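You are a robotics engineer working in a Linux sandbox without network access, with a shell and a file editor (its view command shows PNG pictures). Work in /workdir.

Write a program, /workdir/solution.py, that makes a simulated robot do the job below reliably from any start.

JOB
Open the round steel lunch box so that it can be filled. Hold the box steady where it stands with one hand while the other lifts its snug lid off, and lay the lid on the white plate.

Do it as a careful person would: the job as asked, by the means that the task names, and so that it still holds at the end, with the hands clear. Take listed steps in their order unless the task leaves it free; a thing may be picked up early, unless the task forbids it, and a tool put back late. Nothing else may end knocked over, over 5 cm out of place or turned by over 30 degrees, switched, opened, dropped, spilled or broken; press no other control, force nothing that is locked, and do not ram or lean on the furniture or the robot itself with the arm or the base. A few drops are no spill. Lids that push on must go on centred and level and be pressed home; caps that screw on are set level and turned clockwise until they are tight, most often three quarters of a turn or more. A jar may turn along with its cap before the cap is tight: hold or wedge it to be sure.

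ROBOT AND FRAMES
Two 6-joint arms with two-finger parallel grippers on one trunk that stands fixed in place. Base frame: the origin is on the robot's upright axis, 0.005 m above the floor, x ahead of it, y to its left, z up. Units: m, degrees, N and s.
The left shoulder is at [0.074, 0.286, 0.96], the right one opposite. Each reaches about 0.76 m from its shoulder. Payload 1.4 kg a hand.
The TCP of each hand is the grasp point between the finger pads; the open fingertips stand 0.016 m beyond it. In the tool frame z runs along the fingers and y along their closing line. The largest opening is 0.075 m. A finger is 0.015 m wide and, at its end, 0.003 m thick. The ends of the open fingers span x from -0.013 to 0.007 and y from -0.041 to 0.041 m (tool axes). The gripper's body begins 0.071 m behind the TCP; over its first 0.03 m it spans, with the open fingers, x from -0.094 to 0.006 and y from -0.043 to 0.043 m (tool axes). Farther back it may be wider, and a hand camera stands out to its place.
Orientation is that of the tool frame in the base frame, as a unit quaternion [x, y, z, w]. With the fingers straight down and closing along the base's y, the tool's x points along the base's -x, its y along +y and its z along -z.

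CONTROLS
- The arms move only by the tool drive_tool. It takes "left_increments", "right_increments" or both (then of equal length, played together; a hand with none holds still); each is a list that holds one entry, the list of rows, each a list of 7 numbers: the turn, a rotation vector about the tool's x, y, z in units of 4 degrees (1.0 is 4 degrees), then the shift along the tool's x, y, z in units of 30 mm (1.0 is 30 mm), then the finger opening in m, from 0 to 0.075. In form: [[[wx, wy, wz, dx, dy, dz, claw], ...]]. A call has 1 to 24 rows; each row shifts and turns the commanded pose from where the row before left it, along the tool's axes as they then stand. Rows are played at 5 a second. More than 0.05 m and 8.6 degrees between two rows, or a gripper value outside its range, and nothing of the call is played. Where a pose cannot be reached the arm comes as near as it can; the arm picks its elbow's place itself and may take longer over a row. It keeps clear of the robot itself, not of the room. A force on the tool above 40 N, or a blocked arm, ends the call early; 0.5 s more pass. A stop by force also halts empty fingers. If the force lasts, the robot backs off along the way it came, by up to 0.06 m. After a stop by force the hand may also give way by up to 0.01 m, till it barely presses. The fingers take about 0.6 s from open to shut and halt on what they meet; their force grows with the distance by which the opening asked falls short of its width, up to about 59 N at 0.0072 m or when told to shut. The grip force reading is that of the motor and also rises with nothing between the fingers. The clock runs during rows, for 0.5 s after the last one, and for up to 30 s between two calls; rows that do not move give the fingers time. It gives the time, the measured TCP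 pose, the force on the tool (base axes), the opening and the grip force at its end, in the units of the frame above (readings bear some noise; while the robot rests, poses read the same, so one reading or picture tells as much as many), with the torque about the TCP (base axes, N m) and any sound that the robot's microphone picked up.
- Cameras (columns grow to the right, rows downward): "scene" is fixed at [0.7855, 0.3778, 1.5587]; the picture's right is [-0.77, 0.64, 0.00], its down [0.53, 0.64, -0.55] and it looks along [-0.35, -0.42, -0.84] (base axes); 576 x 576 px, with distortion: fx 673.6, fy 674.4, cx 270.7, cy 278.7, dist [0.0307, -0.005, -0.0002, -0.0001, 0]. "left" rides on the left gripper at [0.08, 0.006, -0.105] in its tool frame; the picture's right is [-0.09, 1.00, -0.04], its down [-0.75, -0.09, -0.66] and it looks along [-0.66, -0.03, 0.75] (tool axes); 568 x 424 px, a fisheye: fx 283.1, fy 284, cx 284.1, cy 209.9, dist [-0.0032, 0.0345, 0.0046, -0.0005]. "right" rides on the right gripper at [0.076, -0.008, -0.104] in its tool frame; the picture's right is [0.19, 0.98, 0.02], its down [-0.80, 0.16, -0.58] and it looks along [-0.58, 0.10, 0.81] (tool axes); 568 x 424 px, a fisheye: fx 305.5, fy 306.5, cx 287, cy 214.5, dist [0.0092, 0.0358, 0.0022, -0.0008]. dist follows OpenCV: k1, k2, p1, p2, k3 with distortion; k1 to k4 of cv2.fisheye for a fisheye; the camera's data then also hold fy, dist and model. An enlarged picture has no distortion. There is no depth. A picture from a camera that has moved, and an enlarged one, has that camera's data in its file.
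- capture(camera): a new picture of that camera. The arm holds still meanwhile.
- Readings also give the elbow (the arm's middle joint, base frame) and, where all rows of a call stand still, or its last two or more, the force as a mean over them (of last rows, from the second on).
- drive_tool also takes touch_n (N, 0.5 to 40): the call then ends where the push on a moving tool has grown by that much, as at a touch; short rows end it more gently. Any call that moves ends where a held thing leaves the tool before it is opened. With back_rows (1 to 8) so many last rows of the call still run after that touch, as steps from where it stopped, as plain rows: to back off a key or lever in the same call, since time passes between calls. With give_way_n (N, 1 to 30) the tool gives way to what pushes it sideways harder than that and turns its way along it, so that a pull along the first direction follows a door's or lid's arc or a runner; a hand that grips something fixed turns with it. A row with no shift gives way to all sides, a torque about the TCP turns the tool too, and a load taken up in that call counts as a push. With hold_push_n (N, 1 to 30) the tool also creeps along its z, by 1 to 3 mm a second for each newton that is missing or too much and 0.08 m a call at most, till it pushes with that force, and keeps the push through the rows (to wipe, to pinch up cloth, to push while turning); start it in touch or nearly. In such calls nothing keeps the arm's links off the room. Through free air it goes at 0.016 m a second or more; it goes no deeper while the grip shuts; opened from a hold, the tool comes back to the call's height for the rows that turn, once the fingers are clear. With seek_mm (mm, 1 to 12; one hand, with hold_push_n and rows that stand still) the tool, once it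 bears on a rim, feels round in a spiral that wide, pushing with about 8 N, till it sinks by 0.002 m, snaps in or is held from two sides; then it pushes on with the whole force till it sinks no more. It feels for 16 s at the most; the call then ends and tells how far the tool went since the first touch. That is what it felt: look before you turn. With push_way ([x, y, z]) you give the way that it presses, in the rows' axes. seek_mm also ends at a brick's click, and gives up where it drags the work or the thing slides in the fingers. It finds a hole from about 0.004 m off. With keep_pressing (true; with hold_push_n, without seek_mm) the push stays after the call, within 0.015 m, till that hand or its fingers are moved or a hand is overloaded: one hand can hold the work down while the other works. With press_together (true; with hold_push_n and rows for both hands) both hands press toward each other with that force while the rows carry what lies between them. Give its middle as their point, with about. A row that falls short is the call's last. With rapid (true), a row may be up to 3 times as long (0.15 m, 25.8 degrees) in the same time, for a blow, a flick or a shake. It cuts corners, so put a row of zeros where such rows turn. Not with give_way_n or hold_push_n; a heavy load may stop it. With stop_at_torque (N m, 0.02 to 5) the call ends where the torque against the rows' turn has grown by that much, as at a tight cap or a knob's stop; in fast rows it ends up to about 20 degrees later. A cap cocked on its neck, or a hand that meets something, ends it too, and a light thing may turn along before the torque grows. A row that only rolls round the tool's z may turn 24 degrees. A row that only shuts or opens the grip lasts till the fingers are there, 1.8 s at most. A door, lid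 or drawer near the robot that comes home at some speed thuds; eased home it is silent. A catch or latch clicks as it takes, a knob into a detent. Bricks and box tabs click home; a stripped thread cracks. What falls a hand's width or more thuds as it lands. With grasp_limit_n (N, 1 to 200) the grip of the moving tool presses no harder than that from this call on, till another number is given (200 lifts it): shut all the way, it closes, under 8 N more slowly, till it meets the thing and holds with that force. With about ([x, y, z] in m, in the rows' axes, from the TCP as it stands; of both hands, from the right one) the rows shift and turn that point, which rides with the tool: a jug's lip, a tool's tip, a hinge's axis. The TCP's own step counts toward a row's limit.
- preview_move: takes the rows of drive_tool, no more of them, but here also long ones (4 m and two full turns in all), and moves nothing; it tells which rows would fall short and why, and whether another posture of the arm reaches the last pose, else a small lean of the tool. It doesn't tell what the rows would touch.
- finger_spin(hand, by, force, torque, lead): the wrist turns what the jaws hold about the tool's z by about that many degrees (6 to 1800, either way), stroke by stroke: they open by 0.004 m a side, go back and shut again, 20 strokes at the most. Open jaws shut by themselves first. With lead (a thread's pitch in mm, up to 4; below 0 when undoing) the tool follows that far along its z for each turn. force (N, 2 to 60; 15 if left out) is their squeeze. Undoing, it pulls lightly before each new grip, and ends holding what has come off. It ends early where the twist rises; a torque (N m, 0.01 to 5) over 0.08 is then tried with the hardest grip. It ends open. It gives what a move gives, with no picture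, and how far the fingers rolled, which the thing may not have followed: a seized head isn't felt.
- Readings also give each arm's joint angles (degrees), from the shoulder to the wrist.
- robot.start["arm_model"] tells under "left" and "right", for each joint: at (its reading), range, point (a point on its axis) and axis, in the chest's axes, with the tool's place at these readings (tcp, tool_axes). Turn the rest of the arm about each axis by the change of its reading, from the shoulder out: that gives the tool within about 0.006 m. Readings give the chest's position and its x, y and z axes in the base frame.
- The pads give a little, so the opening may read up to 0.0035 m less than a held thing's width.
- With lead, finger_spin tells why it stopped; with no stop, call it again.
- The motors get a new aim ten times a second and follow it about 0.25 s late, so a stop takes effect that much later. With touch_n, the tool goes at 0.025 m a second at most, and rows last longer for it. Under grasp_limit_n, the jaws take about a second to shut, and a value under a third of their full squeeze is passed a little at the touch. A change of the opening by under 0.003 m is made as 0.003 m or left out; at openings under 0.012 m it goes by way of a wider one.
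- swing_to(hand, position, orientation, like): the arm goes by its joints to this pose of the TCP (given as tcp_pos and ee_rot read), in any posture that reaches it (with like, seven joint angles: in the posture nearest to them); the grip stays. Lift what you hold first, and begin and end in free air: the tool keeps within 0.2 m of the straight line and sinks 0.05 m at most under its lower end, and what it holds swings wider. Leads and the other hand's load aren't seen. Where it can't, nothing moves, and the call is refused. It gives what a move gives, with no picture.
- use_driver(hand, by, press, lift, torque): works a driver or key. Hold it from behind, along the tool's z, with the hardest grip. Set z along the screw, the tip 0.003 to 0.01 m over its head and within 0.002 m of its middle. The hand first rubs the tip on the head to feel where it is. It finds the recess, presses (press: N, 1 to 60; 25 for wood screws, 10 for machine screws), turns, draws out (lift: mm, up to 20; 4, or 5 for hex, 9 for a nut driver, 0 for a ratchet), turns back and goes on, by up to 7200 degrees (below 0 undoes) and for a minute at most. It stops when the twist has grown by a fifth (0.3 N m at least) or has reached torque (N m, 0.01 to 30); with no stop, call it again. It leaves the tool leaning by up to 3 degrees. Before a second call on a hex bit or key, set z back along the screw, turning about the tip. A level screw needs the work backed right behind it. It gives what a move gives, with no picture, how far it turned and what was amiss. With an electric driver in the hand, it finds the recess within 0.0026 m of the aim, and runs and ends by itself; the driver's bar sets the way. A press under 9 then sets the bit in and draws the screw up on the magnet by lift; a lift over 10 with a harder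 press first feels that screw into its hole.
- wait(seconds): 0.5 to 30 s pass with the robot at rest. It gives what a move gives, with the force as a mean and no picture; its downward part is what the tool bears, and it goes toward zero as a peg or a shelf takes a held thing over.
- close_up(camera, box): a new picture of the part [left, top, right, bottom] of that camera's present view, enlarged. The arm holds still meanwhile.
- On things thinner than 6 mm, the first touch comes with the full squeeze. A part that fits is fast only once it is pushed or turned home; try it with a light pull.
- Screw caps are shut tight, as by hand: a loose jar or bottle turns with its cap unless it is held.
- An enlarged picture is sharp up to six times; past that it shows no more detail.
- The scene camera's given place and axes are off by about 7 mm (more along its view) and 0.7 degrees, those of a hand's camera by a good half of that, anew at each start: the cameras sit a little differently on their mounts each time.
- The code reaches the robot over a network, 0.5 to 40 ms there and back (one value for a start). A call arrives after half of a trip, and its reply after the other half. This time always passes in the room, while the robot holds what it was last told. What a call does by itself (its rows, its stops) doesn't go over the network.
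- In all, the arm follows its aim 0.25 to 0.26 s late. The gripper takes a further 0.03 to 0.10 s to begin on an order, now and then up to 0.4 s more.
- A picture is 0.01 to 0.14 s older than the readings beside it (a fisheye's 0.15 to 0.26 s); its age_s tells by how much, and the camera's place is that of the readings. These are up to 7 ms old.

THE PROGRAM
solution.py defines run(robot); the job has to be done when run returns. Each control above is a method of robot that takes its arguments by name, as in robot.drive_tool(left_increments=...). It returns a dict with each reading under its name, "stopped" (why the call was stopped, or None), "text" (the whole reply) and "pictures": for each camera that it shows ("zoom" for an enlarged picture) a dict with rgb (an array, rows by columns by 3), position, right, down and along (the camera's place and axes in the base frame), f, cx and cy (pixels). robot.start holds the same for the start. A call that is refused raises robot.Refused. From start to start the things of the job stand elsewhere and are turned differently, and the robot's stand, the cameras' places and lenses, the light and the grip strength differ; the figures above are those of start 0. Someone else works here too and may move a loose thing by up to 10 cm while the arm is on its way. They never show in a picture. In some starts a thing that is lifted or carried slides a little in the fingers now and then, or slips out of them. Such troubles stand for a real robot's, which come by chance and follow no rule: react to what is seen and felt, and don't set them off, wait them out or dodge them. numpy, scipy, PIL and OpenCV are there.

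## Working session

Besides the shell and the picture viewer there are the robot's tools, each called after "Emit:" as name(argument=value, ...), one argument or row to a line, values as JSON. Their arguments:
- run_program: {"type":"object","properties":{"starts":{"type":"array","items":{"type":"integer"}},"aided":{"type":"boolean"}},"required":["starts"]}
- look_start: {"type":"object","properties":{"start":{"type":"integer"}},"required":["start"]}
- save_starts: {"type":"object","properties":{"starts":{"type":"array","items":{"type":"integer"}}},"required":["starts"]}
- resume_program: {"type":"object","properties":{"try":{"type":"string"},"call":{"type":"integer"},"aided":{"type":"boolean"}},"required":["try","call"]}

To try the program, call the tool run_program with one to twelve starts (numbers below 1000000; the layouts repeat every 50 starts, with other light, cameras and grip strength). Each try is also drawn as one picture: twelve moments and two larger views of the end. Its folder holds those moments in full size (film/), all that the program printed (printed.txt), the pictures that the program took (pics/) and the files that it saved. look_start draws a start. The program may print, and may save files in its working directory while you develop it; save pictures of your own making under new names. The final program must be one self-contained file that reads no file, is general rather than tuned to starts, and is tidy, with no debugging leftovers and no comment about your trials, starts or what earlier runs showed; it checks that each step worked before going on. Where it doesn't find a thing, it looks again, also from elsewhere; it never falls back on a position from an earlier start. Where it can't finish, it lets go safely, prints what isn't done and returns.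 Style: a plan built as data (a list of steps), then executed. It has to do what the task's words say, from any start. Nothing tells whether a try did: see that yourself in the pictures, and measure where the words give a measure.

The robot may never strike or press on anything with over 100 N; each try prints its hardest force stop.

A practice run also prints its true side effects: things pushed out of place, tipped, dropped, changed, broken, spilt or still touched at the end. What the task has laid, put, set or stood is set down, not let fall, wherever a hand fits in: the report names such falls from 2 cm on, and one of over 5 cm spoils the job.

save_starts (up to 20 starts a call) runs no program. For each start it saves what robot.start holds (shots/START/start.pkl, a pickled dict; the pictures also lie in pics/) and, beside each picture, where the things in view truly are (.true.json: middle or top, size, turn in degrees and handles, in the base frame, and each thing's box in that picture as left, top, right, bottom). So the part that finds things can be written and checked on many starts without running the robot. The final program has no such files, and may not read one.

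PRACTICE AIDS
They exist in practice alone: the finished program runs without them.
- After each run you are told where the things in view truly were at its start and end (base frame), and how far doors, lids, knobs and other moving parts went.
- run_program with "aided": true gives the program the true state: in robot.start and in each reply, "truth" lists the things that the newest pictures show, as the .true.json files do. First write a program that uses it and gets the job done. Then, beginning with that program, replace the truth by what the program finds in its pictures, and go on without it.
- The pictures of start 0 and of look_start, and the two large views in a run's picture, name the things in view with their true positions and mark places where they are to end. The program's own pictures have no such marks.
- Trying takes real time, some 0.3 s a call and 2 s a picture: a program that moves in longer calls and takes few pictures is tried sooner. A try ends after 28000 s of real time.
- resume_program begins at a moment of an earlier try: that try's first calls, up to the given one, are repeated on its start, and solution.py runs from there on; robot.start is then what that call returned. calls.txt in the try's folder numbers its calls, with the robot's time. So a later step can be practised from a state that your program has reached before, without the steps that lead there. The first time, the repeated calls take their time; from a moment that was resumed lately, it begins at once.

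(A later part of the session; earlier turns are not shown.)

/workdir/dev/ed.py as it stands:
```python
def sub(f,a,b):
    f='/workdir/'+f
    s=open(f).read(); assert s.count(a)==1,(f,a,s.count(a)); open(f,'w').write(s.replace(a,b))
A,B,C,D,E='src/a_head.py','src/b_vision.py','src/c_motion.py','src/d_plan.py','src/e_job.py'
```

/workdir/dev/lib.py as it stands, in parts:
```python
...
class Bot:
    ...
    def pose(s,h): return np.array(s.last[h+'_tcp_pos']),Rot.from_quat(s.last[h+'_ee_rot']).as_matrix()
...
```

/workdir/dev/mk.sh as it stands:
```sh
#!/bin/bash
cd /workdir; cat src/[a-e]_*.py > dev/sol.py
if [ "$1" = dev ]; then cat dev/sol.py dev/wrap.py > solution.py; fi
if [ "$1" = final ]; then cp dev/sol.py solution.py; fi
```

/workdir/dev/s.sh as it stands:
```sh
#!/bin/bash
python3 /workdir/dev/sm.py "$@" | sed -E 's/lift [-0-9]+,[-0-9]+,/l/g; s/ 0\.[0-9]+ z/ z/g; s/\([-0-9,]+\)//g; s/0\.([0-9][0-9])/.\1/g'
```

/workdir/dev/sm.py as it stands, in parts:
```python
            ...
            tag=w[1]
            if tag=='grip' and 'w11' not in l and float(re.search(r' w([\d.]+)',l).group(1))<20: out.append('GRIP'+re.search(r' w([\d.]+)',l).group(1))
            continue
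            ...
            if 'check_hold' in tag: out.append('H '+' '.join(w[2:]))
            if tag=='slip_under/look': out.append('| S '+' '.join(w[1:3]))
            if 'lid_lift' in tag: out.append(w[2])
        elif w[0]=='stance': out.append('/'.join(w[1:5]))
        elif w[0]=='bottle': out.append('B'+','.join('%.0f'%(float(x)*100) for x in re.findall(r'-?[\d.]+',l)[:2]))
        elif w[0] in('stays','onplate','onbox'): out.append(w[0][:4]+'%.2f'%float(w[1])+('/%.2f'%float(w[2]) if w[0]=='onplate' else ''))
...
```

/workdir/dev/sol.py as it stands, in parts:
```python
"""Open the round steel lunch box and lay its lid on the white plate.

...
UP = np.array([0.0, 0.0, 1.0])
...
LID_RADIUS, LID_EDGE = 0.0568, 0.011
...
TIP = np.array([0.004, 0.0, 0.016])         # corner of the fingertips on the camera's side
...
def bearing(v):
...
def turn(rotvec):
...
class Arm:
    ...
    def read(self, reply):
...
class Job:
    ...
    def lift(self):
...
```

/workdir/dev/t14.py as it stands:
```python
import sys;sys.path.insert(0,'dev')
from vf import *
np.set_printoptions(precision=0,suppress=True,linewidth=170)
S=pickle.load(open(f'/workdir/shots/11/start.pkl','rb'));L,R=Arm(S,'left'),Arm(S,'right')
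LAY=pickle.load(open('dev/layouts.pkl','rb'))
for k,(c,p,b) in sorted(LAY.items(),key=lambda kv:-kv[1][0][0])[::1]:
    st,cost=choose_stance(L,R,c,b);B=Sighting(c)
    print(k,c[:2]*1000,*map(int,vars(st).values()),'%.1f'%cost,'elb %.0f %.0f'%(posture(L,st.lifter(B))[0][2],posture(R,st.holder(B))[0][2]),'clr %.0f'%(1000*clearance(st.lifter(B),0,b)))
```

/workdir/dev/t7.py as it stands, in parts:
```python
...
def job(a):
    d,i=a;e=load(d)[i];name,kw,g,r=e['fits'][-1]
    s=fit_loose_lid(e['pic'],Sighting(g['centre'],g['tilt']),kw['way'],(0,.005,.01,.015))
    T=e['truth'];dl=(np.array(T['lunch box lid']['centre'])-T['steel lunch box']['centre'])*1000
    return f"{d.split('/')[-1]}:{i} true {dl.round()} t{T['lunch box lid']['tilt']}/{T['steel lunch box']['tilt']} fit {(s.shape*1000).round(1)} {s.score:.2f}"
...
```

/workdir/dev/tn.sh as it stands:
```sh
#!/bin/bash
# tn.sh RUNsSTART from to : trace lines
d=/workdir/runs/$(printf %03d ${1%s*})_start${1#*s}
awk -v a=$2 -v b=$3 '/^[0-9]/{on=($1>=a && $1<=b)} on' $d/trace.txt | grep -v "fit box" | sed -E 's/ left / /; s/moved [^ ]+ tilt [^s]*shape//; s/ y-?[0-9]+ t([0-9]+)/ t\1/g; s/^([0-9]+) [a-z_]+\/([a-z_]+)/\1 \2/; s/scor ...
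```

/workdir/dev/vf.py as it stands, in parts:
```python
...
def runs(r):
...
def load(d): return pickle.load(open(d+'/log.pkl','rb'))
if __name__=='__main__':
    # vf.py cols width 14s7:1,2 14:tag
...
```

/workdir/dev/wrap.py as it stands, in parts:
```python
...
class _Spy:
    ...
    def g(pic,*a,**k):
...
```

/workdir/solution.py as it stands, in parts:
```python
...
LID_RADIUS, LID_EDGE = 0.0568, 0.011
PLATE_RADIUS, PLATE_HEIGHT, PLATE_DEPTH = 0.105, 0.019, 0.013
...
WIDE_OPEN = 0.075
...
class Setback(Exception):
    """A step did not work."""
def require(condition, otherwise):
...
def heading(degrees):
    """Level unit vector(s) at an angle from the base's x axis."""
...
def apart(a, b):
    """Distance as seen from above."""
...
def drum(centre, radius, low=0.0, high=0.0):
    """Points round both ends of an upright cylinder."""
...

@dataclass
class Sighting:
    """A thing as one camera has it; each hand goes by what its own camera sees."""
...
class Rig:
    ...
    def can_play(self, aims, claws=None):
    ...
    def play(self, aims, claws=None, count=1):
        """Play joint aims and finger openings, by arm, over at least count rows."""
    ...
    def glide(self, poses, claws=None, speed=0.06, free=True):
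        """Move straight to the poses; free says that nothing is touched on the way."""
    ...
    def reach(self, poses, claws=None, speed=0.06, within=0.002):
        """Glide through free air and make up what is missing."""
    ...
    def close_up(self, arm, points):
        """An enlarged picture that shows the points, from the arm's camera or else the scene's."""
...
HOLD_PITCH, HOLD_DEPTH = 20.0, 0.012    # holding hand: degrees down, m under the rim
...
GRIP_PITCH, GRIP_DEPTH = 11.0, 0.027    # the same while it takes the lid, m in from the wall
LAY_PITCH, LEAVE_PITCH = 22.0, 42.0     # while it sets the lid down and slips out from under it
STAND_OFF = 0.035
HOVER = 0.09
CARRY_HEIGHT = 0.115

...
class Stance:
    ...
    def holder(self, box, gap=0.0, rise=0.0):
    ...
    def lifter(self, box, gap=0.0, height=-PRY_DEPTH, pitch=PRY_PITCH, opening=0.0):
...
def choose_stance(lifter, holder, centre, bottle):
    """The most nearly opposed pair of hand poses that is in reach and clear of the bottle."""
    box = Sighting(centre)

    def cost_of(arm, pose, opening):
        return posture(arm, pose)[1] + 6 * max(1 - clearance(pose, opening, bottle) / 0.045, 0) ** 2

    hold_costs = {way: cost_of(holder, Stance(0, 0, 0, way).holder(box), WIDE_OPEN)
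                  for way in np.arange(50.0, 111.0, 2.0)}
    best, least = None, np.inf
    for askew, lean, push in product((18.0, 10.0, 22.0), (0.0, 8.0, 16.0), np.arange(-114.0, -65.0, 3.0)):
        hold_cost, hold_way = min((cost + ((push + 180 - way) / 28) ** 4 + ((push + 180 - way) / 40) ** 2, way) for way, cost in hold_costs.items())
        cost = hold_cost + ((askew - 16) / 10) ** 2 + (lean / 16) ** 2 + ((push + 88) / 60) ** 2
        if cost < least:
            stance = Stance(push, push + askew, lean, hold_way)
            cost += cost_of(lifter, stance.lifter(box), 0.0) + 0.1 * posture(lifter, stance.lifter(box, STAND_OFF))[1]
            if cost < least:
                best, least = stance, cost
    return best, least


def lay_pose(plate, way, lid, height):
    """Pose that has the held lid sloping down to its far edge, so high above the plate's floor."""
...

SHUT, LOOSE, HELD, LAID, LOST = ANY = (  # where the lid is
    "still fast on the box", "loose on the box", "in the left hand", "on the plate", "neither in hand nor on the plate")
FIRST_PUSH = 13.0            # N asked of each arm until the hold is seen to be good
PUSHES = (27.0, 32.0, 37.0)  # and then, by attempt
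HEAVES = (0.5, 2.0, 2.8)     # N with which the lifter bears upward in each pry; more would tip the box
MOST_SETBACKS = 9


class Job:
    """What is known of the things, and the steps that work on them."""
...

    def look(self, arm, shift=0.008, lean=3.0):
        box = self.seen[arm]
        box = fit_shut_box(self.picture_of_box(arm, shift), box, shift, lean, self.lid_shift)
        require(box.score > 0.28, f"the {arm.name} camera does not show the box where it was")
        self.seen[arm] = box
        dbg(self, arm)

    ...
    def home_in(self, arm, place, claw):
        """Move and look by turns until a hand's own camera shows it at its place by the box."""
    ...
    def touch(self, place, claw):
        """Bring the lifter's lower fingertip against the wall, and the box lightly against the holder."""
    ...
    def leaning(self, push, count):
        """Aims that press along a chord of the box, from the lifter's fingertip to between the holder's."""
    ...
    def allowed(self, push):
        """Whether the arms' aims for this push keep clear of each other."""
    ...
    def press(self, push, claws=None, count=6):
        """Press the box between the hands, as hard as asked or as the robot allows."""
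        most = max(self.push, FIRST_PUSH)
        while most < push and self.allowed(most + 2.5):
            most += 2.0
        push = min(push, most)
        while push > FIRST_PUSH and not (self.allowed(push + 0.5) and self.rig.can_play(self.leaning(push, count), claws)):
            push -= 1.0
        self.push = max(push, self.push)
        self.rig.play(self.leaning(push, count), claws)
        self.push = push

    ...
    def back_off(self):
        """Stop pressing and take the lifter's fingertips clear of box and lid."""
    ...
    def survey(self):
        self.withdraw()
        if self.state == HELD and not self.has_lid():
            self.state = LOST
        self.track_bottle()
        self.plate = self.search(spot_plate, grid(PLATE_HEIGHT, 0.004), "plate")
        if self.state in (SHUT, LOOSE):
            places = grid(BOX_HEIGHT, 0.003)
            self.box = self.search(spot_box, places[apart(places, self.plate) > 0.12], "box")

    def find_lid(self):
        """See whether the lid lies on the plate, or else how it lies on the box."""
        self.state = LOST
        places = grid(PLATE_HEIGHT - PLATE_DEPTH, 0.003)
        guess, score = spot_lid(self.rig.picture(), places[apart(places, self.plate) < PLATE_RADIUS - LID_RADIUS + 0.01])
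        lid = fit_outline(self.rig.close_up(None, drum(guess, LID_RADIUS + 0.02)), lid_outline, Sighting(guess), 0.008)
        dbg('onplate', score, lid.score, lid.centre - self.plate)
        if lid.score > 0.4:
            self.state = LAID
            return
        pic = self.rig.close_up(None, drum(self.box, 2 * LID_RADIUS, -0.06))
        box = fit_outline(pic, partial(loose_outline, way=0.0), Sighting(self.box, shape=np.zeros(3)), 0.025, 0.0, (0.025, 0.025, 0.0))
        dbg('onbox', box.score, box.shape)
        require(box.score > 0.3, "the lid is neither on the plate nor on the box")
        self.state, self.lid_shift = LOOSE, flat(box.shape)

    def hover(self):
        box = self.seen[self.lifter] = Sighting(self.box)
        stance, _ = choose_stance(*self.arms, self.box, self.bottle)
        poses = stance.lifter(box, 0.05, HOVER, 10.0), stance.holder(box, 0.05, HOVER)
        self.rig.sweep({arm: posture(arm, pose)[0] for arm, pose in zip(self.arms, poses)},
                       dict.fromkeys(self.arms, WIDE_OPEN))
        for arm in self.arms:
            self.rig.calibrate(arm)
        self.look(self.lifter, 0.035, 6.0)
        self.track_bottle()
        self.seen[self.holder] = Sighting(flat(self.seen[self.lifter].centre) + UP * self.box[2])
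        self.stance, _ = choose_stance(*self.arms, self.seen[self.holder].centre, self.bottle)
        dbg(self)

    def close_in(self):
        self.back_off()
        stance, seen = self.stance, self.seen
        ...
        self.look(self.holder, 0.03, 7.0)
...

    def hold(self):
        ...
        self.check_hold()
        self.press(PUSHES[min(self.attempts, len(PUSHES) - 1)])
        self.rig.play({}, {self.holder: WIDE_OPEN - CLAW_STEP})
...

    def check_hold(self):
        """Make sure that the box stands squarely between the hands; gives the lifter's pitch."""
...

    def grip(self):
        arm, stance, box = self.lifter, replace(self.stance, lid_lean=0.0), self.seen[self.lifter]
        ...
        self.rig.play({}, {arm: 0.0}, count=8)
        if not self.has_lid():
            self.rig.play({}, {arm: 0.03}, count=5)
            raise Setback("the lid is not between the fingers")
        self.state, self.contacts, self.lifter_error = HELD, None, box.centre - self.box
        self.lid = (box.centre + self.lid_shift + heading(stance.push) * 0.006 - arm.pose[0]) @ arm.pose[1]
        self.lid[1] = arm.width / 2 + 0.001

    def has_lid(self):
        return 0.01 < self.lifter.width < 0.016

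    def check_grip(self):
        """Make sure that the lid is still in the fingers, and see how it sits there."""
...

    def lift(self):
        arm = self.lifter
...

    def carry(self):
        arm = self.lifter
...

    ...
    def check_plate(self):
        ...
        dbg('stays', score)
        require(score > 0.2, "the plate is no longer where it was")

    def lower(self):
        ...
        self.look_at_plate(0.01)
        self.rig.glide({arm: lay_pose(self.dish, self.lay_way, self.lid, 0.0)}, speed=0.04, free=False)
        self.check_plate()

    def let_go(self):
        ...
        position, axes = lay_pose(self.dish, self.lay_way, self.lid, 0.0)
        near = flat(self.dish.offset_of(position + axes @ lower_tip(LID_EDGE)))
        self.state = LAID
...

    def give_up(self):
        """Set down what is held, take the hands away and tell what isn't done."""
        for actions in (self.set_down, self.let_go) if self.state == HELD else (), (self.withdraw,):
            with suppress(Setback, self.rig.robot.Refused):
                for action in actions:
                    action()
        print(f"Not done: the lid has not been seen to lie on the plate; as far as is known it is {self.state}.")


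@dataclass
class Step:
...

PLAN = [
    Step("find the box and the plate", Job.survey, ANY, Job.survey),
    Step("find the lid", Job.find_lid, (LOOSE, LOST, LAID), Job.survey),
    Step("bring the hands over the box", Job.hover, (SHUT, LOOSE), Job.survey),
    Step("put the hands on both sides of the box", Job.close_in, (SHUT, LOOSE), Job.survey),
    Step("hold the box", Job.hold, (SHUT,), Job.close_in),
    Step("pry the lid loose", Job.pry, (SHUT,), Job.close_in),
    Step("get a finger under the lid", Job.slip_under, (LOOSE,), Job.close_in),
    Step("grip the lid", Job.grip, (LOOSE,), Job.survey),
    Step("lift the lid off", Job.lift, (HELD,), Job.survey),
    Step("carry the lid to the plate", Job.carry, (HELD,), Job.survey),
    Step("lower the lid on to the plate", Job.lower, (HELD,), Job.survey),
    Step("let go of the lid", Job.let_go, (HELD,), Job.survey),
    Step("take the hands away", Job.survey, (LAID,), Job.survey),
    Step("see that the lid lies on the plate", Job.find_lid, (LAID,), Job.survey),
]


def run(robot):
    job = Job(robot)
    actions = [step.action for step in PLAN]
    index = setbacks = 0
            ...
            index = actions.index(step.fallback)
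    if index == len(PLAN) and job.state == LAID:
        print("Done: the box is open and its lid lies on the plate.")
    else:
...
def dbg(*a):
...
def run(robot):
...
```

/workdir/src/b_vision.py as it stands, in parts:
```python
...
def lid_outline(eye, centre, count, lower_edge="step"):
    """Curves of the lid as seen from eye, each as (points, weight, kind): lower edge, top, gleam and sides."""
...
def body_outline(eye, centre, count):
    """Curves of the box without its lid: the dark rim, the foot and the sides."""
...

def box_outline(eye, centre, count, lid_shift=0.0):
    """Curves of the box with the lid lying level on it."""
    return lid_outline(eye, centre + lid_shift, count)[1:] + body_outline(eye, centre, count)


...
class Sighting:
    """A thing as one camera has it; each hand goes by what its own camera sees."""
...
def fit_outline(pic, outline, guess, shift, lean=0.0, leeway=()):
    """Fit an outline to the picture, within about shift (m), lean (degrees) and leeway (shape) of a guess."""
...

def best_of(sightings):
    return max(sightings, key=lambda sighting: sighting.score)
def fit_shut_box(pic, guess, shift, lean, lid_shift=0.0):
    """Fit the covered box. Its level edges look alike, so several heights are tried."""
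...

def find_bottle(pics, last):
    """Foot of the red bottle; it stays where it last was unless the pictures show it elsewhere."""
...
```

View /workdir/dev/m1.png

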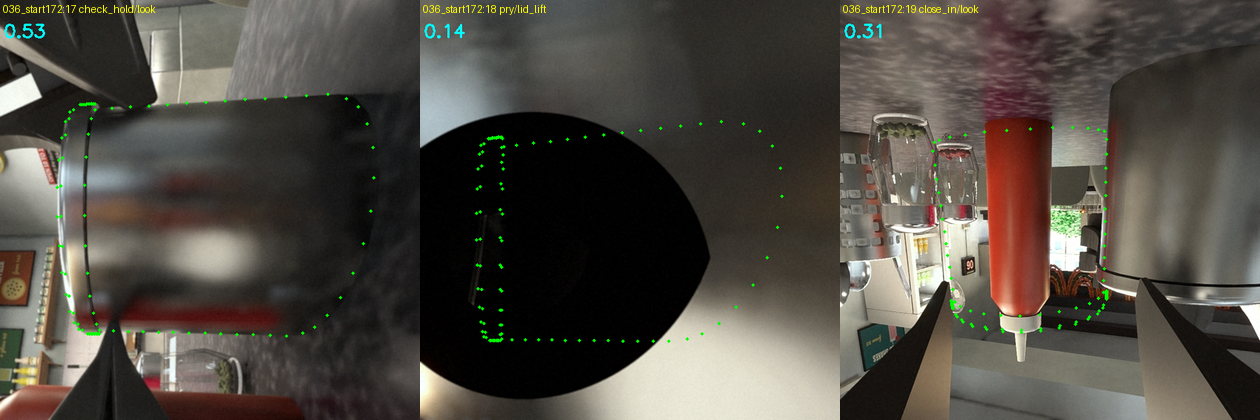

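```bash
cd /workdir && cut -c1-150 runs/036_start161/texts.txt | head -24; bash dev/tn.sh 36s161 28 100 R | cut -c1-150; python3 dev/vf.py 3 420 36s161:17,18,19,20,21,22 2>&1 | tail -3
```

```text
#41 left hand would fall short: row 4 (row 4: the arm would meet the other arm; short by 0.007 m and 1.0 degrees; another posture of the arm reaches t
#49 left hand would fall short: row 2 (row 2: the arm would meet the other arm; short by 0.008 m and 1.0 degrees; no clear posture reaches the last po
#50 left hand would fall short: row 2 (row 2: the arm would meet the other arm; short by 0.014 m and 1.0 degrees; no clear posture reaches the last po
#51 left hand would fall short: row 2 (row 2: the arm would meet the other arm; short by 0.025 m and 1.0 degrees; another posture of the arm reaches t
right hand would fall short: row 1 (row 1: the arm would meet the other arm; short by 0.003 m and 0.0 degrees; no clear posture reaches the last pose 
#52 right hand would fall short: row 1 (row 1: the arm would meet the other arm; short by 0.01 m and 2.0 degrees; no clear posture reaches the last po
#53 right hand would fall short: row 1 (row 1: the arm would meet the other arm; short by 0.017 m and 3.0 degrees; another posture of the arm reaches 
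#54 right hand would fall short: row 1 (row 1: the arm would meet the other arm; short by 0.024 m and 4.0 degrees; another posture of the arm reaches 
#55 right hand would fall short: row 1 (row 1: the arm would meet the other arm; short by 0.03 m and 5.0 degrees; another posture of the arm reaches t
#56 right hand would fall short: row 1 (row 1: the arm would meet the other arm; short by 0.037 m and 6.0 degrees; another posture of the arm reaches 
#57 right hand would fall short: row 1, 2 (row 1: the arm would meet the other arm; short by 0.021 m and 3.0 degrees; another posture of the arm reach
#58 right hand would fall short: row 1, 2 (row 1: the arm would meet the other arm; short by 0.025 m and 4.0 degrees; another posture of the arm reach
#59 right hand would fall short: row 1, 2 (row 1: the arm would meet the other arm; short by 0.028 m and 4.0 degrees; another posture of the arm reach
#61 heard: pop
29 home_in L 697,23,840 F -12,4,7 w0.0 g39 | R 696,-98,838 F -9,-0,1 w75.0 g0 
30 look PIC 15 | s0.46 r64 z-11.1 a-78 p-4.5
32 press L 693,14,841 F -2,3,2 w0.0 g39 | R 695,-93,837 F 10,-1,-0 w75.0 g0 
34 press L 690,8,842 F 10,8,-5 w0.0 g39 | R 692,-88,838 F -11,-12,1 w75.0 g0 
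35 look PIC 16 | s0.46 r57 z-11.2 a-74 p-3.5 | N 7/13
45 press L 688,3,842 F -6,20,2 w0.0 g39 | R 692,-83,840 F 12,-18,0 w75.0 g0 
47 hold L 689,4,842 F -12,22,4 w0.0 g39 | R 692,-83,839 F 6,-20,-0 w74.4 g18 
48 look PIC 17 | s0.46 r57 z-11.6 a-74 p-3.8 | N 23/23
61 press L 690,8,846 F 1,8,-2 w15.5 g0 | R 694,-89,839 F 2,-10,1 w72.3 g7 | N 9/13
62 lid_lift PIC 18 | fit loose 716,-61,855  4,-7,3 0.40 | s0.40 r56 z-15.5 a-70 p-2.8
64 relax L 689,7,846 F 2,8,-4 w15.7 g0 | R 695,-88,839 F 10,-8,-1 w75.0 g0 
66 press L 692,12,847 F -8,2,3 w15.7 g0 | R 697,-98,840 F -5,-0,0 w75.0 g0 
68 back_off L 686,30,843 F 10,-3,-5 w15.7 g0 | R 697,-97,840 F -1,-1,-1 w75.0 g0 
70 home_in L 700,9,885 F -4,1,-1 w74.7 g0 | R 697,-97,840 F -1,0,1 w75.0 g0 
71 look PIC 19 | s0.31 r59 z-8.5 a-76 p10.8
73 home_in L 702,13,885 F 3,-2,-1 w74.7 g0 | R 697,-96,840 F -2,-0,0 w75.0 g0 
74 look PIC 20 | s0.33 r60 z-8.9 a-77 p11.2
76 home_in L 704,17,886 F -2,-0,0 w74.7 g0 | R 697,-96,840 F 0,-0,-0 w75.0 g0 
77 look PIC 21 | s0.32 r64 z-8.8 a-79 p10.9
79 press L 699,6,886 F -2,2,0 w74.7 g0 | R 696,-95,840 F -13,-2,1 w75.0 g0 
80 look PIC 22 | s0.31 r58 z-8.5 a-75 p10.8
82 slip_under L 697,5,882 F -1,3,-0 w36.2 g0 | R 698,-96,840 F -9,-2,1 w75.0 g0 
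83 lid_lift PIC 23 | fit loose 720,-59,856  -5,5,7 0.36 | s0.36 r55 z6.3 a-72 p12.2
85 grip L 716,2,878 F -8,7,2 w36.3 g1 | R 699,-101,840 F -8,-5,0 w75.0 g0 
87 grip L 718,-0,884 F 1,4,1 w0.0 g39 | R 700,-104,839 F -7,-4,0 w75.0 g0 
89 grip L 718,-1,883 F 3,4,-0 w29.9 g0 | R 700,-104,839 F -8,-4,1 w75.0 g0 
91 back_off L 712,16,879 F 9,-2,-3 w29.9 g0 | R 697,-95,840 F -8,-1,0 w75.0 g0 
93 withdraw L 684,45,876 F 5,-2,-2 w29.9 g0 | R 681,-129,838 F 15,0,-3 w75.0 g0 
95 withdraw L 686,44,953 F 1,-0,-2 w29.9 g0 | R 683,-129,965 F -4,0,-1 w75.0 g0 
97 sweep L 300,53,993 F 5,-2,1 w29.9 g0 | R 288,-169,1006 F 4,1,2 w75.0 g0 
99 sweep L 260,82,1008 F 3,-2,1 w29.9 g0 | R 288,-169,1006 F 3,1,2 w75.0 g0 
100 track_bottle PIC 24 scene 
```

View /workdir/dev/m1.png

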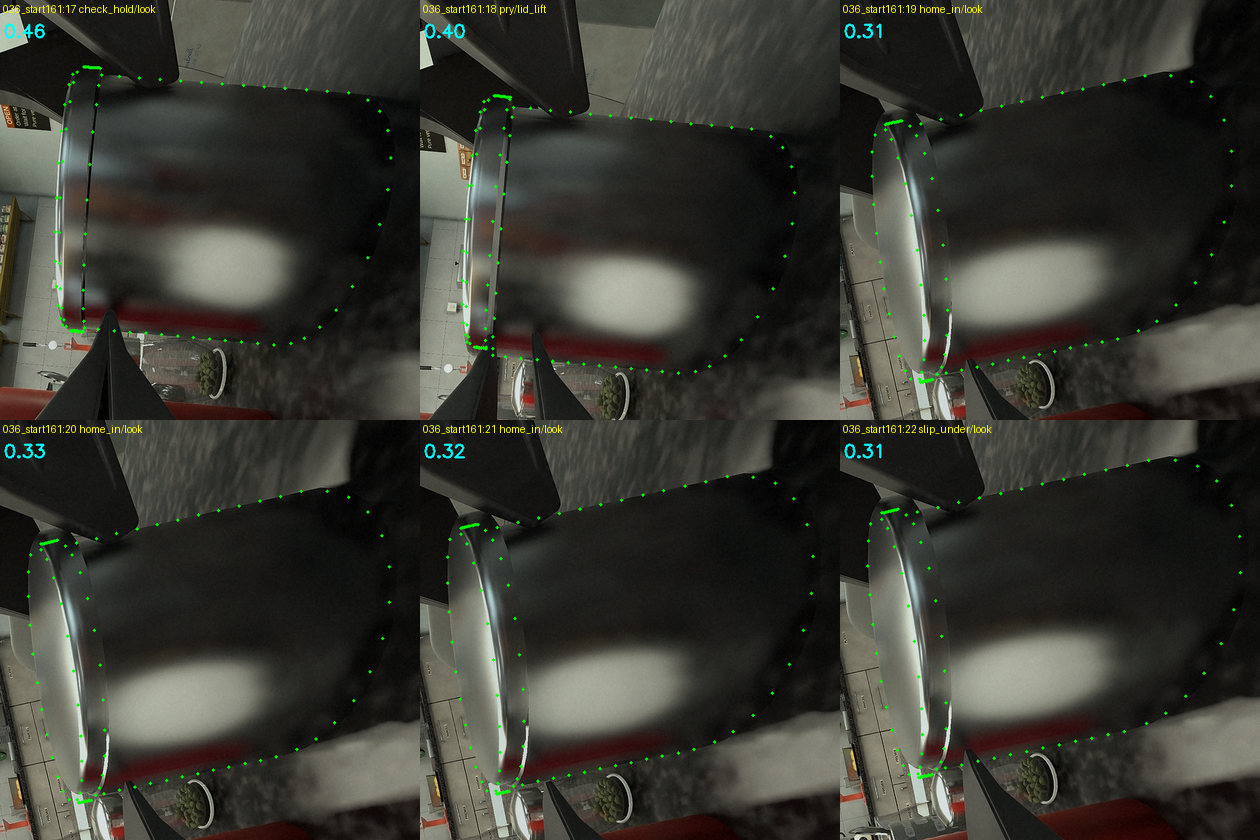

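```bash
cd /workdir && grep -h -E "onbox" runs/036_start161/trace.txt | cut -c1-80; grep -h onplate runs/036_start1{60,54,50}/trace.txt; python3 dev/vf.py 4 320 36s160:-3,-2,-1 36s154:-2 36s161:30,31,32 2>&1 | tail -3
```

```text
      onbox 0.38582188806439427 [ 0.01  -0.001  0.   ]
      onbox 0.43769580764970034 [ 0.01  -0.002  0.   ]
      onbox 0.4266977742495104 [ 0.01  -0.002  0.   ]
      onbox 0.3984332259391042 [ 0.01  0.   -0.  ]
      onbox 0.40810502202463594 [ 0.009 -0.001  0.   ]
      onbox 0.42220614774475496 [ 0.01  -0.002 -0.   ]
      onbox 0.4560595484545335 [ 0.009 -0.001 -0.   ]
      onbox 0.3984767338530769 [ 0.009 -0.001 -0.   ]
      onplate 0.3134648 0.12092561413470668 [-0.009 -0.059 -0.01 ]
      onplate 0.46358633 0.3127206541549372 [-0.008 -0.003 -0.028]
      onplate 0.5538061 0.3168408311286521 [-0.003 -0.003 -0.028]
```

View /workdir/dev/m1.png

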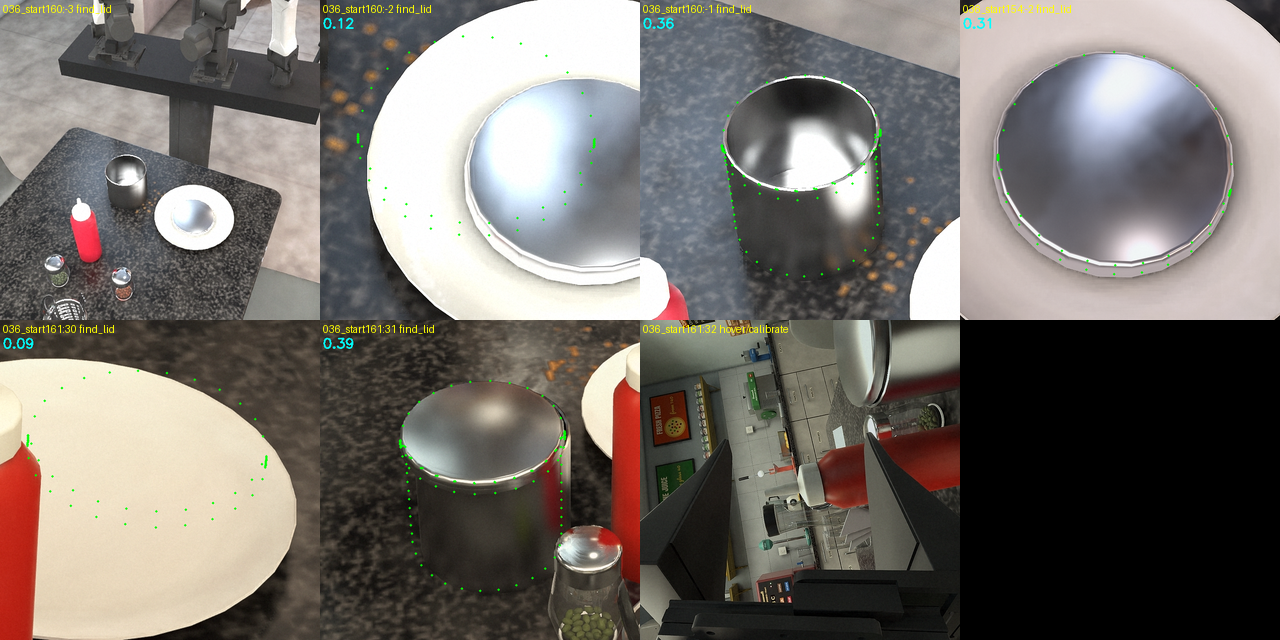

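```bash
cd /workdir && python3 - <<'EOF'
import sys
sys.path.insert(0,'/workdir/dev')
from ed import *
sub(B,'''def box_outline(eye, centre, count, lid_shift=0.0):
    """Curves of the box with the lid lying level on it."""
    return lid_outline(eye, centre + lid_shift, count)[1:] + body_outline(eye, centre, count)
''','''def box_outline(eye, centre, count, dx=0.0, dy=0.0):
    """Curves of the box with the lid lying level on it, perhaps shifted."""
    return lid_outline(eye, centre + [dx, dy, 0.0], count)[1:] + body_outline(eye, centre, count)
''')
s=open('/workdir/'+B).read()
i=s.index('def best_of');j=s.index('def find_bottle')
s=s[:i]+'''def fit_shut_box(pic, guess, shift, lean, slack):
    """Fit the covered box; the shape is the lid's shift. Its level edges look alike, so several heights are tried."""
    rough = fit_outline(pic, box_outline, guess, shift, lean, (slack, slack))
    more = np.ceil(shift / LID_EDGE)
    fits = [fit_outline(pic, box_outline, replace(rough, centre=rough.centre + turn(rough.tilt) @ UP * dz),
                        0.006, 3.0, (slack / 2, slack / 2)) for dz in np.arange(-more, more + 1) * LID_EDGE]
    return max(fits, key=lambda fit: fit.score - 0.03 * ((fit.centre[2] - guess.centre[2]) / shift) ** 2)


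def fit_loose_lid(pic, guess, way, lifts):
    """Fit the box and a lid that may be lifted at one edge; the shape is the lid's shift and that lift."""
    fits = [fit_outline(pic, partial(loose_outline, way=way), replace(guess, shape=np.r_[guess.shape[:2], lift]),
                        (0.008, 0.008, 0.005), 3.0, (0.007, 0.007, 0.003)) for lift in lifts]
    return max(fits, key=lambda fit: fit.score)


'''+s[j:]
open('/workdir/'+B,'w').write(s)
EOF
bash dev/mk.sh; cat dev/vf.py | head -30; cat > dev/t20.py <<'EOF'
import sys,os,re
sys.path.insert(0,os.path.dirname(__file__))
from vf import *
from multiprocessing import Pool
def job(a):
    d,i=a;e=load(d)[i];name,kw,g,r=e['fits'][-1]
    G=Sighting(g['centre'],g['tilt'],np.zeros(2))
    s0=fit_shut_box(e['pic'],G,.008,3,0);s=fit_shut_box(e['pic'],G,.008,3,0.005)
    T=e['truth'];dl=((np.array(T['lunch box lid']['centre'])-T['steel lunch box']['centre'])*1000).round() if 'lunch box lid' in T else ''
    return f"{d.split('/')[-1][1:].replace('_start','s')}:{i} {dl} fit {(s.shape*1000).round(0)} {s0.score:.2f} {s.score:.2f} d{((s.centre-s0.centre)*1000).round()}"
if __name__=='__main__':
    J=[]
    for a in sys.argv[1:]:
        for d in runs(a):
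            I=[i for i,e in enumerate(load(d)) if e['fits'] and e['tag']=='slip_under/look']
            J+=[(d,i) for i in I[:3]]
    print('\n'.join(Pool(2).map(job,J)).replace('. ',' ').replace('.]',']'))
EOF
python3 dev/t20.py 35 36s161 36s176 36s153 36s171| paste - -
```

```text
import sys,pickle,glob,os
sys.path.insert(0,os.path.dirname(__file__))
from mont import mont
import sol
from sol import *
def draw(e,fits=None):
    pic=e['pic'];im=pic['rgb'].copy()
    for name,kw,g,r in (e['fits'] if fits is None else fits)[-2:]:
        c,t,s=r['centre'],r['tilt'],r['score']
        A=turn(t)
        for P,_,_ in getattr(sol,name)((pic['position']-c)@A,np.zeros(3),12,*r['shape'],**kw):
            for u in project(pic,P@A.T+c):
                if np.abs(u).max()<3000: cv2.circle(im,(int(round(u[0])),int(round(u[1]))),2,(0,255,0),-1)
        cv2.putText(im,'%.2f'%s,(5,50),0,0.8,(0,255,255),2)
    return im
def runs(r):
    n,_,st=r.partition('s')
    return sorted(glob.glob(f'/workdir/runs/{int(n):03d}_start{st or "*"}'),key=lambda d:int(d.split('start')[-1]))
def load(d): return pickle.load(open(d+'/log.pkl','rb'))
if __name__=='__main__':
    # vf.py cols width 14s7:1,2 14:tag
    ims=[];lab=[]
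    for a in sys.argv[3:]:
        rs,idx=a.split(':')
        for d in runs(rs):
            L=load(d)
            I=[]
            for k in (idx.split(',') if idx else map(str,range(len(L)))):
                if k.lstrip('-').isdigit(): I.append(int(k))
                else:
35s16:19 [ 0  0 60] fit [ 2 -2] 0.51 0.52 d[ 0 -0 -0]	35s17:16 [ 0  0 60] fit [ 2 -3] 0.48 0.49 d[ 0 -0 -0]
35s18:15 [ 0  0 59] fit [ 1 -2] 0.46 0.48 d[-2  4  1]	35s21:23 [ 3  0 57] fit [ 4 -2] 0.35 0.37 d[ 0 -0 -0]
35s23:18 [ 0  0 59] fit [ 1 -0] 0.47 0.48 d[-0  0 -0]	35s24:15 [ 4  0 57] fit [ 4 -1] 0.37 0.40 d[-0  1 -1]
35s25:16 [ 0  1 59] fit [-0 -0] 0.50 0.50 d[ 0  0 -0]	35s26:28 [-4  4 57] fit [ 3 -3] 0.37 0.42 d[ 0 -0 -0]
35s27:17 [ 0  0 60] fit [ 1 -2] 0.43 0.46 d[ 0 -0 -0]	35s28:14 [ 0  0 59] fit [ 2 -0] 0.44 0.49 d[ 0 -0 -0]
35s29:18 [ 0  1 59] fit [ 1 -0] 0.46 0.48 d[-0  0  0]	36s161:22  fit [ 2 -6] 0.31 0.35 d[-0  0 -1]
36s161:44  fit [7 1] 0.33 0.37 d[-0  0  0]	36s161:65  fit [ 0 -2] 0.36 0.36 d[-2  2  0]
36s176:25  fit [-1  3] 0.34 0.39 d[ 2 -4 -0]	36s153:24  fit [0 0] 0.46 0.47 d[-0 -0 -0]
36s171:22  fit [ 2 -1] 0.39 0.43 d[ 0 -0 -0]	
```

```bash
cd /workdir && python3 - <<'EOF'
import sys
sys.path.insert(0,'/workdir/dev')
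from ed import *
sub(B,'''def box_outline(eye, centre, count, dx=0.0, dy=0.0):
    """Curves of the box with the lid lying level on it, perhaps shifted."""
    return lid_outline(eye, centre + [dx, dy, 0.0], count)[1:] + body_outline(eye, centre, count)
''','''def box_outline(eye, centre, count, lid_shift=0.0):
    """Curves of the box with the lid lying level on it."""
    return lid_outline(eye, centre + lid_shift, count)[1:] + body_outline(eye, centre, count)
''')
s=open('/workdir/'+B).read()
i=s.index('def fit_shut_box');j=s.index('def find_bottle')
s=s[:i]+'''def fit_shut_box(pic, guess, shift, lean, lid_shift):
    """Fit the covered box. Its level edges look alike, so several heights are tried."""
    outline = partial(box_outline, lid_shift=lid_shift)
    rough = fit_outline(pic, outline, Sighting(guess.centre, guess.tilt), shift, lean)
    more = np.ceil(shift / LID_EDGE)
    fits = [fit_outline(pic, outline, Sighting(rough.centre + turn(rough.tilt) @ UP * dz, rough.tilt), 0.006, 3.0)
            for dz in np.arange(-more, more + 1) * LID_EDGE]
    return max(fits, key=lambda fit: fit.score - 0.03 * ((fit.centre[2] - guess.centre[2]) / shift) ** 2)


def fit_loose_lid(pic, guess, way, lifts, lid_shift):
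    """Fit the box and a lid that may be lifted at one edge; the shape is the lid's shift and that lift."""
    fits = [fit_outline(pic, partial(loose_outline, way=way), replace(guess, shape=np.r_[lid_shift[:2], lift]),
                        (0.008, 0.008, 0.005), 3.0, (0.007, 0.007, 0.003)) for lift in lifts]
    return max(fits, key=lambda fit: fit.score)


'''+s[j:]
open('/workdir/'+B,'w').write(s)
EOF
bash dev/mk.sh; cat > dev/t21.py <<'EOF'
import sys,os,re,collections
sys.path.insert(0,os.path.dirname(__file__))
from vf import *
S=collections.defaultdict(list)
for a in sys.argv[1:]:
    for d in runs(a):
        popped=False;o=[]
        for e in load(d):
            if 'pry' in e['tag']: popped=True
            if not e['fits']: continue
            n,kw,g,r=e['fits'][-1]
            S[(popped,n[:5],e['cam'],e['tag'])].append(r['score'])
            if e['tag']=='check_hold/look':
                R=e['read'];A=Rotation.from_quat(R['left_ee_rot']).as_matrix();p=np.array(R['left_tcp_pos'])+A@TIP
                o.append('%.0f'%(bearing(A[:,2])-bearing(r['centre']-p)))
        print(d.split('start')[-1]+':'+'/'.join(o),end=' ')
print()
for k,v in sorted(S.items()): print(*k,len(v),np.round(sorted(v)[:4],2),'%.2f'%np.median(v))
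EOF
python3 dev/t21.py 36; python3 dev/t21.py 35 33 32 34 31| head -1; grep -h -E "^ +\[" runs/03[56]_start*/trace.txt | awk 'NR%2==1' | tr -d '[]' | awk '{printf "%.0f,%.0f  ", $4,$6}'
```

```text
150:17/17 151:26/26 153:21/21/21 154:21/21 155:15/12/12 157:21/21 158:14/14/14 160:18/19/19 161:23/23 171:23/25 172:26/29/20/20/20 176:22/22/22 
False box_o left check_hold/look 29 [0.46 0.46 0.47 0.48] 0.54
False box_o left close_in/look 12 [0.41 0.42 0.45 0.46] 0.48
False box_o left home_in/look 18 [0.46 0.48 0.5  0.5 ] 0.53
False box_o left hover/look 12 [0.34 0.36 0.42 0.43] 0.45
False box_o right close_in/look 24 [0.43 0.44 0.44 0.44] 0.54
False box_o right home_in/look 16 [0.4  0.41 0.41 0.41] 0.42
True box_o left check_hold/look 3 [0.55 0.55 0.56] 0.55
True box_o left close_in/look 10 [0.29 0.35 0.37 0.37] 0.40
True box_o left home_in/look 48 [0.31 0.32 0.32 0.32] 0.43
True box_o left hover/look 9 [0.35 0.37 0.37 0.37] 0.39
True box_o left slip_under/look 18 [0.31 0.32 0.33 0.33] 0.41
True box_o right close_in/look 20 [0.27 0.31 0.31 0.32] 0.34
True box_o right home_in/look 12 [0.27 0.3  0.31 0.31] 0.32
True lid_o left lift/check_grip 11 [0.39 0.41 0.42 0.44] 0.46
True lid_o left lower/check_grip 11 [0.47 0.49 0.51 0.53] 0.55
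True lid_o scene find_lid 27 [0.09 0.09 0.09 0.09] 0.32
True loose left pry/lid_lift 13 [0.14 0.39 0.4  0.4 ] 0.44
True loose left slip_under/lid_lift 18 [0.31 0.31 0.33 0.36] 0.38
True loose scene find_lid 24 [0.26 0.26 0.26 0.27] 0.36
True plate left carry/look_at_plate 11 [0.52 0.57 0.67 0.67] 0.71
True plate left lower/look_at_plate 11 [0.36 0.46 0.46 0.47] 0.53
16:17/17/16 17:20/21/21 18:20/21 21:19/18/18 23:22/24/23 24:17/17 25:14/13/13 26:16/18 27:23/23/23 28:11/10 29:19/20 111:27 2:21/22 11:47/47/50/41/48/43/46/47/44/44 12:21/21/21 13:21/21 14:20/20 15:24/23 19:23/24 61:38/40/41/28/49/48/42/45/44/35/39/42/43/45 2: 9: 11: 19: 20: 22: 11:21/21/21/19 61:21/22/22 111:14/31 1:28/26 5:36/34 8:23/30/30 11:45/47/55/53/55/70 
16,45  15,46  18,47  15,35  14,44  14,47  16,45  14,48  15,44  14,47  14,49  17,46  25,43  20,42  19,45  13,47  18,43  14,41  15,50  16,49  17,44  
```

```bash
cd /workdir && python3 - <<'EOF'
import sys
sys.path.insert(0,'/workdir/dev')
from ed import *
def cut(f,a,b,new):
    s=open('/workdir/'+f).read();i=s.index(a);j=s.index(b,i);open('/workdir/'+f,'w').write(s[:i]+new+s[j:])
open('/workdir/dev/ed.py','a').write('''def cut(f,a,b,new):
    s=open('/workdir/'+f).read();i=s.index(a);j=s.index(b,i);open('/workdir/'+f,'w').write(s[:i]+new+s[j:])
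''')
cut(E,'SHUT, LOOSE, HELD','FIRST_PUSH =','''SHUT, LOOSE, SLID = ON_BOX = "fast on the box", "loose on the box", "off centre on the box"
HELD, LAID, LOST = OFF_BOX = "in the left hand", "on the plate", "not on the plate"
''')
sub(E,'MOST_SETBACKS = 9\n','''MOST_ASKEW = 24.0            # degrees off square at which the lifter's fingertips still hold on the wall
MOST_ASIDE = 46.0            # degrees off the holder's heading at which a push still keeps the box between its tips
MOST_SETBACKS = 9
''')
cut(E,'        most = max(self.push, FIRST_PUSH)','        self.push = max(push, self.push)','''        most = max(self.push - 2.0, FIRST_PUSH)
        while most < push and self.allowed(most + 2.5):
            most += 2.0
        push = min(push, most)
        while push > FIRST_PUSH and not self.rig.can_play(self.leaning(push, count), claws):
            push -= 1.0
''')
sub(E,'''    def look(self, arm, shift=0.008, lean=3.0):''','''    def look(self, arm, shift=0.008, lean=3.0, least=0.35):''')
sub(E,'''require(box.score > 0.28, f"the {arm.name} camera''','''require(box.score > (least if self.state == SHUT else 0.25), f"the {arm.name} camera''')
sub(E,'self.look(self.lifter, 0.035, 6.0)','self.look(self.lifter, 0.035, 6.0, 0.3)')
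cut(E,'    def find_lid(self):','    def hover(self):','''    def find_lid(self):
        """See whether the lid lies on the plate; if not, the hands will look for it on the box."""
        pic = self.rig.close_up(None, drum(self.plate, PLATE_RADIUS + 0.01))
        lid = fit_outline(pic, lid_outline, Sighting(self.plate - UP * PLATE_DEPTH), (0.03, 0.03, 0.008))
        dbg('onplate', 0, lid.score, lid.centre - self.plate)
        self.state = LAID if lid.score > 0.25 and apart(lid.centre, self.plate) < PLATE_RADIUS - LID_RADIUS else SLID

    def inspect(self):
        self.find_lid()
        require(self.state == LAID, "the plate is empty")

''')
cut(E,'    def close_in(self):','        self.press(PUSHES[min','''    def stand_off(self):
        self.back_off()
        self.rig.glide({self.lifter: self.stance.lifter(self.seen[self.lifter], STAND_OFF, 0.008, 2.0),
                        self.holder: self.stance.holder(self.seen[self.holder], STAND_OFF, 0.018)},
                       {self.lifter: 0.0, self.holder: WIDE_OPEN}, speed=0.08)
        self.look(self.holder, 0.03, 7.0)
        self.look(self.lifter, 0.02, 5.0)

    def nudge(self):
        """Push the loose lid with the holder's open fingertips till it overhangs on the lifter's side."""
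        arm, place = self.holder, partial(self.stance.holder, rise=HOLD_DEPTH + LID_EDGE)
        self.home_in(arm, partial(place, gap=0.018), WIDE_OPEN)
        for gap in -NUDGE, 0.02:
            self.rig.reach({arm: place(self.seen[arm], gap)}, speed=0.02)
        self.state, self.lid_shift = LOOSE, heading(self.stance.hold_way) * NUDGE

    def cradle(self):
        arm = self.holder
        self.rig.glide({arm: self.stance.holder(self.seen[arm], 0.014)})
        self.look(arm)
        self.home_in(arm, partial(self.stance.holder, gap=0.001), WIDE_OPEN)

    def bear_on(self):
        """Set the lifter's shut fingertips on the wall where neither they nor the box will slide away."""
        stance = replace(self.stance)
        for _ in range(4):
            self.back_off()
            self.touch(stance.lifter, 0.0)
            self.press(FIRST_PUSH)
            self.check_hold()
            askew = bearing(self.lifter.pose[1][:, 2]) - self.push_way
            dbg('askew', askew)
            if askew < MOST_ASKEW and self.push_way + 180.0 - bearing(self.holder.pose[1][:, 2]) < MOST_ASIDE:
                return
            stance.push += 0.7 * (askew - self.stance.lid_way + self.stance.push)
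        raise Setback("the fingertips do not come squarely on the wall")

    def hold(self):
''')
cut(E,'''        if not self.has_lid():
            self.rig.play''','            raise Setback("the lid is not between','''        if not self.has_lid():
            self.state = SLID
            self.rig.play({}, {arm: 0.03}, count=5)
            self.rig.glide({arm: stance.lifter(box, 0.0, 0.006, GRIP_PITCH, arm.claw)}, speed=0.02, free=False)
''')
cut(E,'''        self.rig.glide({arm: lay_pose(self.dish, self.lay_way, self.lid, 0.0)}, speed=0.04, free=False)''','        near = flat','''
    def set_down(self):
        """Set the lid's far edge down, lower its near edge on the lower finger, and draw that out from under it."""
        arm, way = self.lifter, heading(self.lay_way)
        position, axes = lay_pose(self.dish, self.lay_way, self.lid, 0.0)
        self.rig.glide({arm: (position, axes)}, speed=0.04, free=False)
''')
sub(E,'require(score > 0.2, "the plate is no','require(score > 0.35, "the plate is no')
cut(E,'    def give_up(self):','@dataclass\nclass Step','''    def give_up(self):
        """Tell what isn't done, set down what is held and take the hands away."""
        print(f"Not done: the lid has not been seen lying on the plate. It was last taken to be {self.state}.")
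        for action in [self.carry, self.set_down] * (self.state == HELD) + [self.withdraw]:
            with suppress(Setback, self.rig.robot.Refused):
                action()


''')
cut(E,'PLAN = [','def run(robot)','''PLAN = [
    Step("find the box and the plate", Job.survey, ON_BOX + OFF_BOX, Job.survey),
    Step("find the lid", Job.find_lid, (LOST, LAID), Job.survey),
    Step("bring the hands over the box", Job.hover, ON_BOX, Job.survey),
    Step("lower the hands on both sides of the box", Job.stand_off, ON_BOX, Job.survey),
    Step("nudge the lid toward the left hand", Job.nudge, (SLID,), Job.survey),
    Step("take the box between the right fingertips", Job.cradle, ON_BOX, Job.survey),
    Step("set the left fingertips under the lid's edge", Job.bear_on, (SHUT,), Job.stand_off),
    Step("hold the box fast", Job.hold, (SHUT,), Job.survey),
    Step("pry the lid loose", Job.pry, (SHUT,), Job.survey),
    Step("get a finger under the lid", Job.slip_under, (LOOSE,), Job.stand_off),
    Step("grip the lid and lift it off", Job.take_off, (LOOSE,), Job.survey),
    Step("carry the lid to the plate", Job.carry, (HELD,), Job.survey),
    Step("lower the lid", Job.lower, (HELD,), Job.survey),
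    Step("set the lid down", Job.set_down, (HELD,), Job.survey),
    Step("take the hands away", Job.survey, (LAID,), Job.survey),
    Step("see the lid on the plate", Job.inspect, (LAID,), Job.survey),
]


''')
cut(E,'    def lift(self):','    def carry(self):','')
sub(E,'    def grip(self):','    def take_off(self):')
sub(E,'''        self.lid[1] = arm.width / 2 + 0.001
''','''        self.lid[1] = arm.width / 2 + 0.001
        self.rig.glide({arm: (arm.pose[0] + UP * 0.05 - heading(stance.lid_way) * 0.025, arm.pose[1])}, speed=0.03)
        self.check_grip()
''')
sub(E,'if index == len(PLAN) and job.state == LAID:','if index == len(PLAN):')
sub(E,'if self.state in (SHUT, LOOSE):','if self.state in ON_BOX:')
sub(D,'STAND_OFF = 0.035\n','STAND_OFF = 0.035\nNUDGE = 0.006\n')
sub(D,'product((18.0, 10.0, 22.0),','product((14.0, 18.0, 10.0),')
sub(D,'''        hold_cost, hold_way = min((cost + ((push + 180 - way) / 28) ** 4 + ((push + 180 - way) / 40) ** 2, way) for way, cost in hold_costs.items())
        cost = hold_cost + ((askew - 16) / 10) ** 2 +''','''        hold_cost, hold_way = min((cost + ((push + 180 - way) / 30) ** 4 + ((push + 180 - way) / 40) ** 2, way)
                                  for way, cost in hold_costs.items())
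        cost = hold_cost + ((askew - 13) / 10) ** 2 +''')
sub(D,'np.arange(-114.0, -65.0, 3.0)','np.arange(-110.0, -61.0, 2.0)')
sub('dev/sm.py',"if tag=='grip'","if tag=='take_off'")
sub('dev/sm.py',"        elif w[0]=='bottle': out.append","        elif w[0]=='askew': out.append('K%.0f'%float(w[1]))\n        elif w[0]=='xbottle': out.append")
EOF
bash dev/mk.sh dev; python3 dev/t14.py | cut -c1-62 | paste - - | head -8
cat > dev/x4.py <<'EOF'

_pry=Job.pry
def _pry2(self):
    _pry(self)
    self.state=SLID
    self.stand_off();self.nudge();self.cradle()
for _s in PLAN:
    if _s.action is _pry: _s.action=_pry2
EOF
cat dev/x4.py >> solution.py
```

```text
11 [717. -53.] -70 -52 0 66 8.5 elb 40 43 clr 30	5 [705. -54.] -72 -54 0 68 5.5 elb 45 46 clr 37
22 [688. -39.] -74 -56 0 72 4.6 elb 51 47 clr 22	20 [675.  49.] -80 -62 0 72 2.0 elb 50 47 clr 104
2 [672.  19.] -80 -62 0 74 1.7 elb 50 49 clr 53	9 [665.  55.] -82 -64 0 74 1.3 elb 53 48 clr 43
26 [662.  12.] -82 -64 0 76 1.1 elb 53 51 clr 77	19 [ 656. -114.] -78 -60 0 76 1.5 elb 50 51 clr 112
23 [653. -73.] -80 -62 0 78 1.0 elb 53 51 clr 126	1 [ 646. -147.] -78 -60 0 76 1.6 elb 48 51 clr 88
4 [634. -73.] -82 -68 0 80 0.4 elb 55 56 clr 97	13 [622. -61.] -84 -70 0 82 0.2 elb 58 57 clr 46
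3 [620. -35.] -78 -64 0 84 0.4 elb 72 54 clr 45	18 [613.  69.] -82 -68 0 84 0.3 elb 72 54 clr 71
6 [610. -32.] -88 -74 0 84 0.1 elb 57 60 clr 96	15 [610. -19.] -88 -74 0 84 0.1 elb 57 61 clr 106
```

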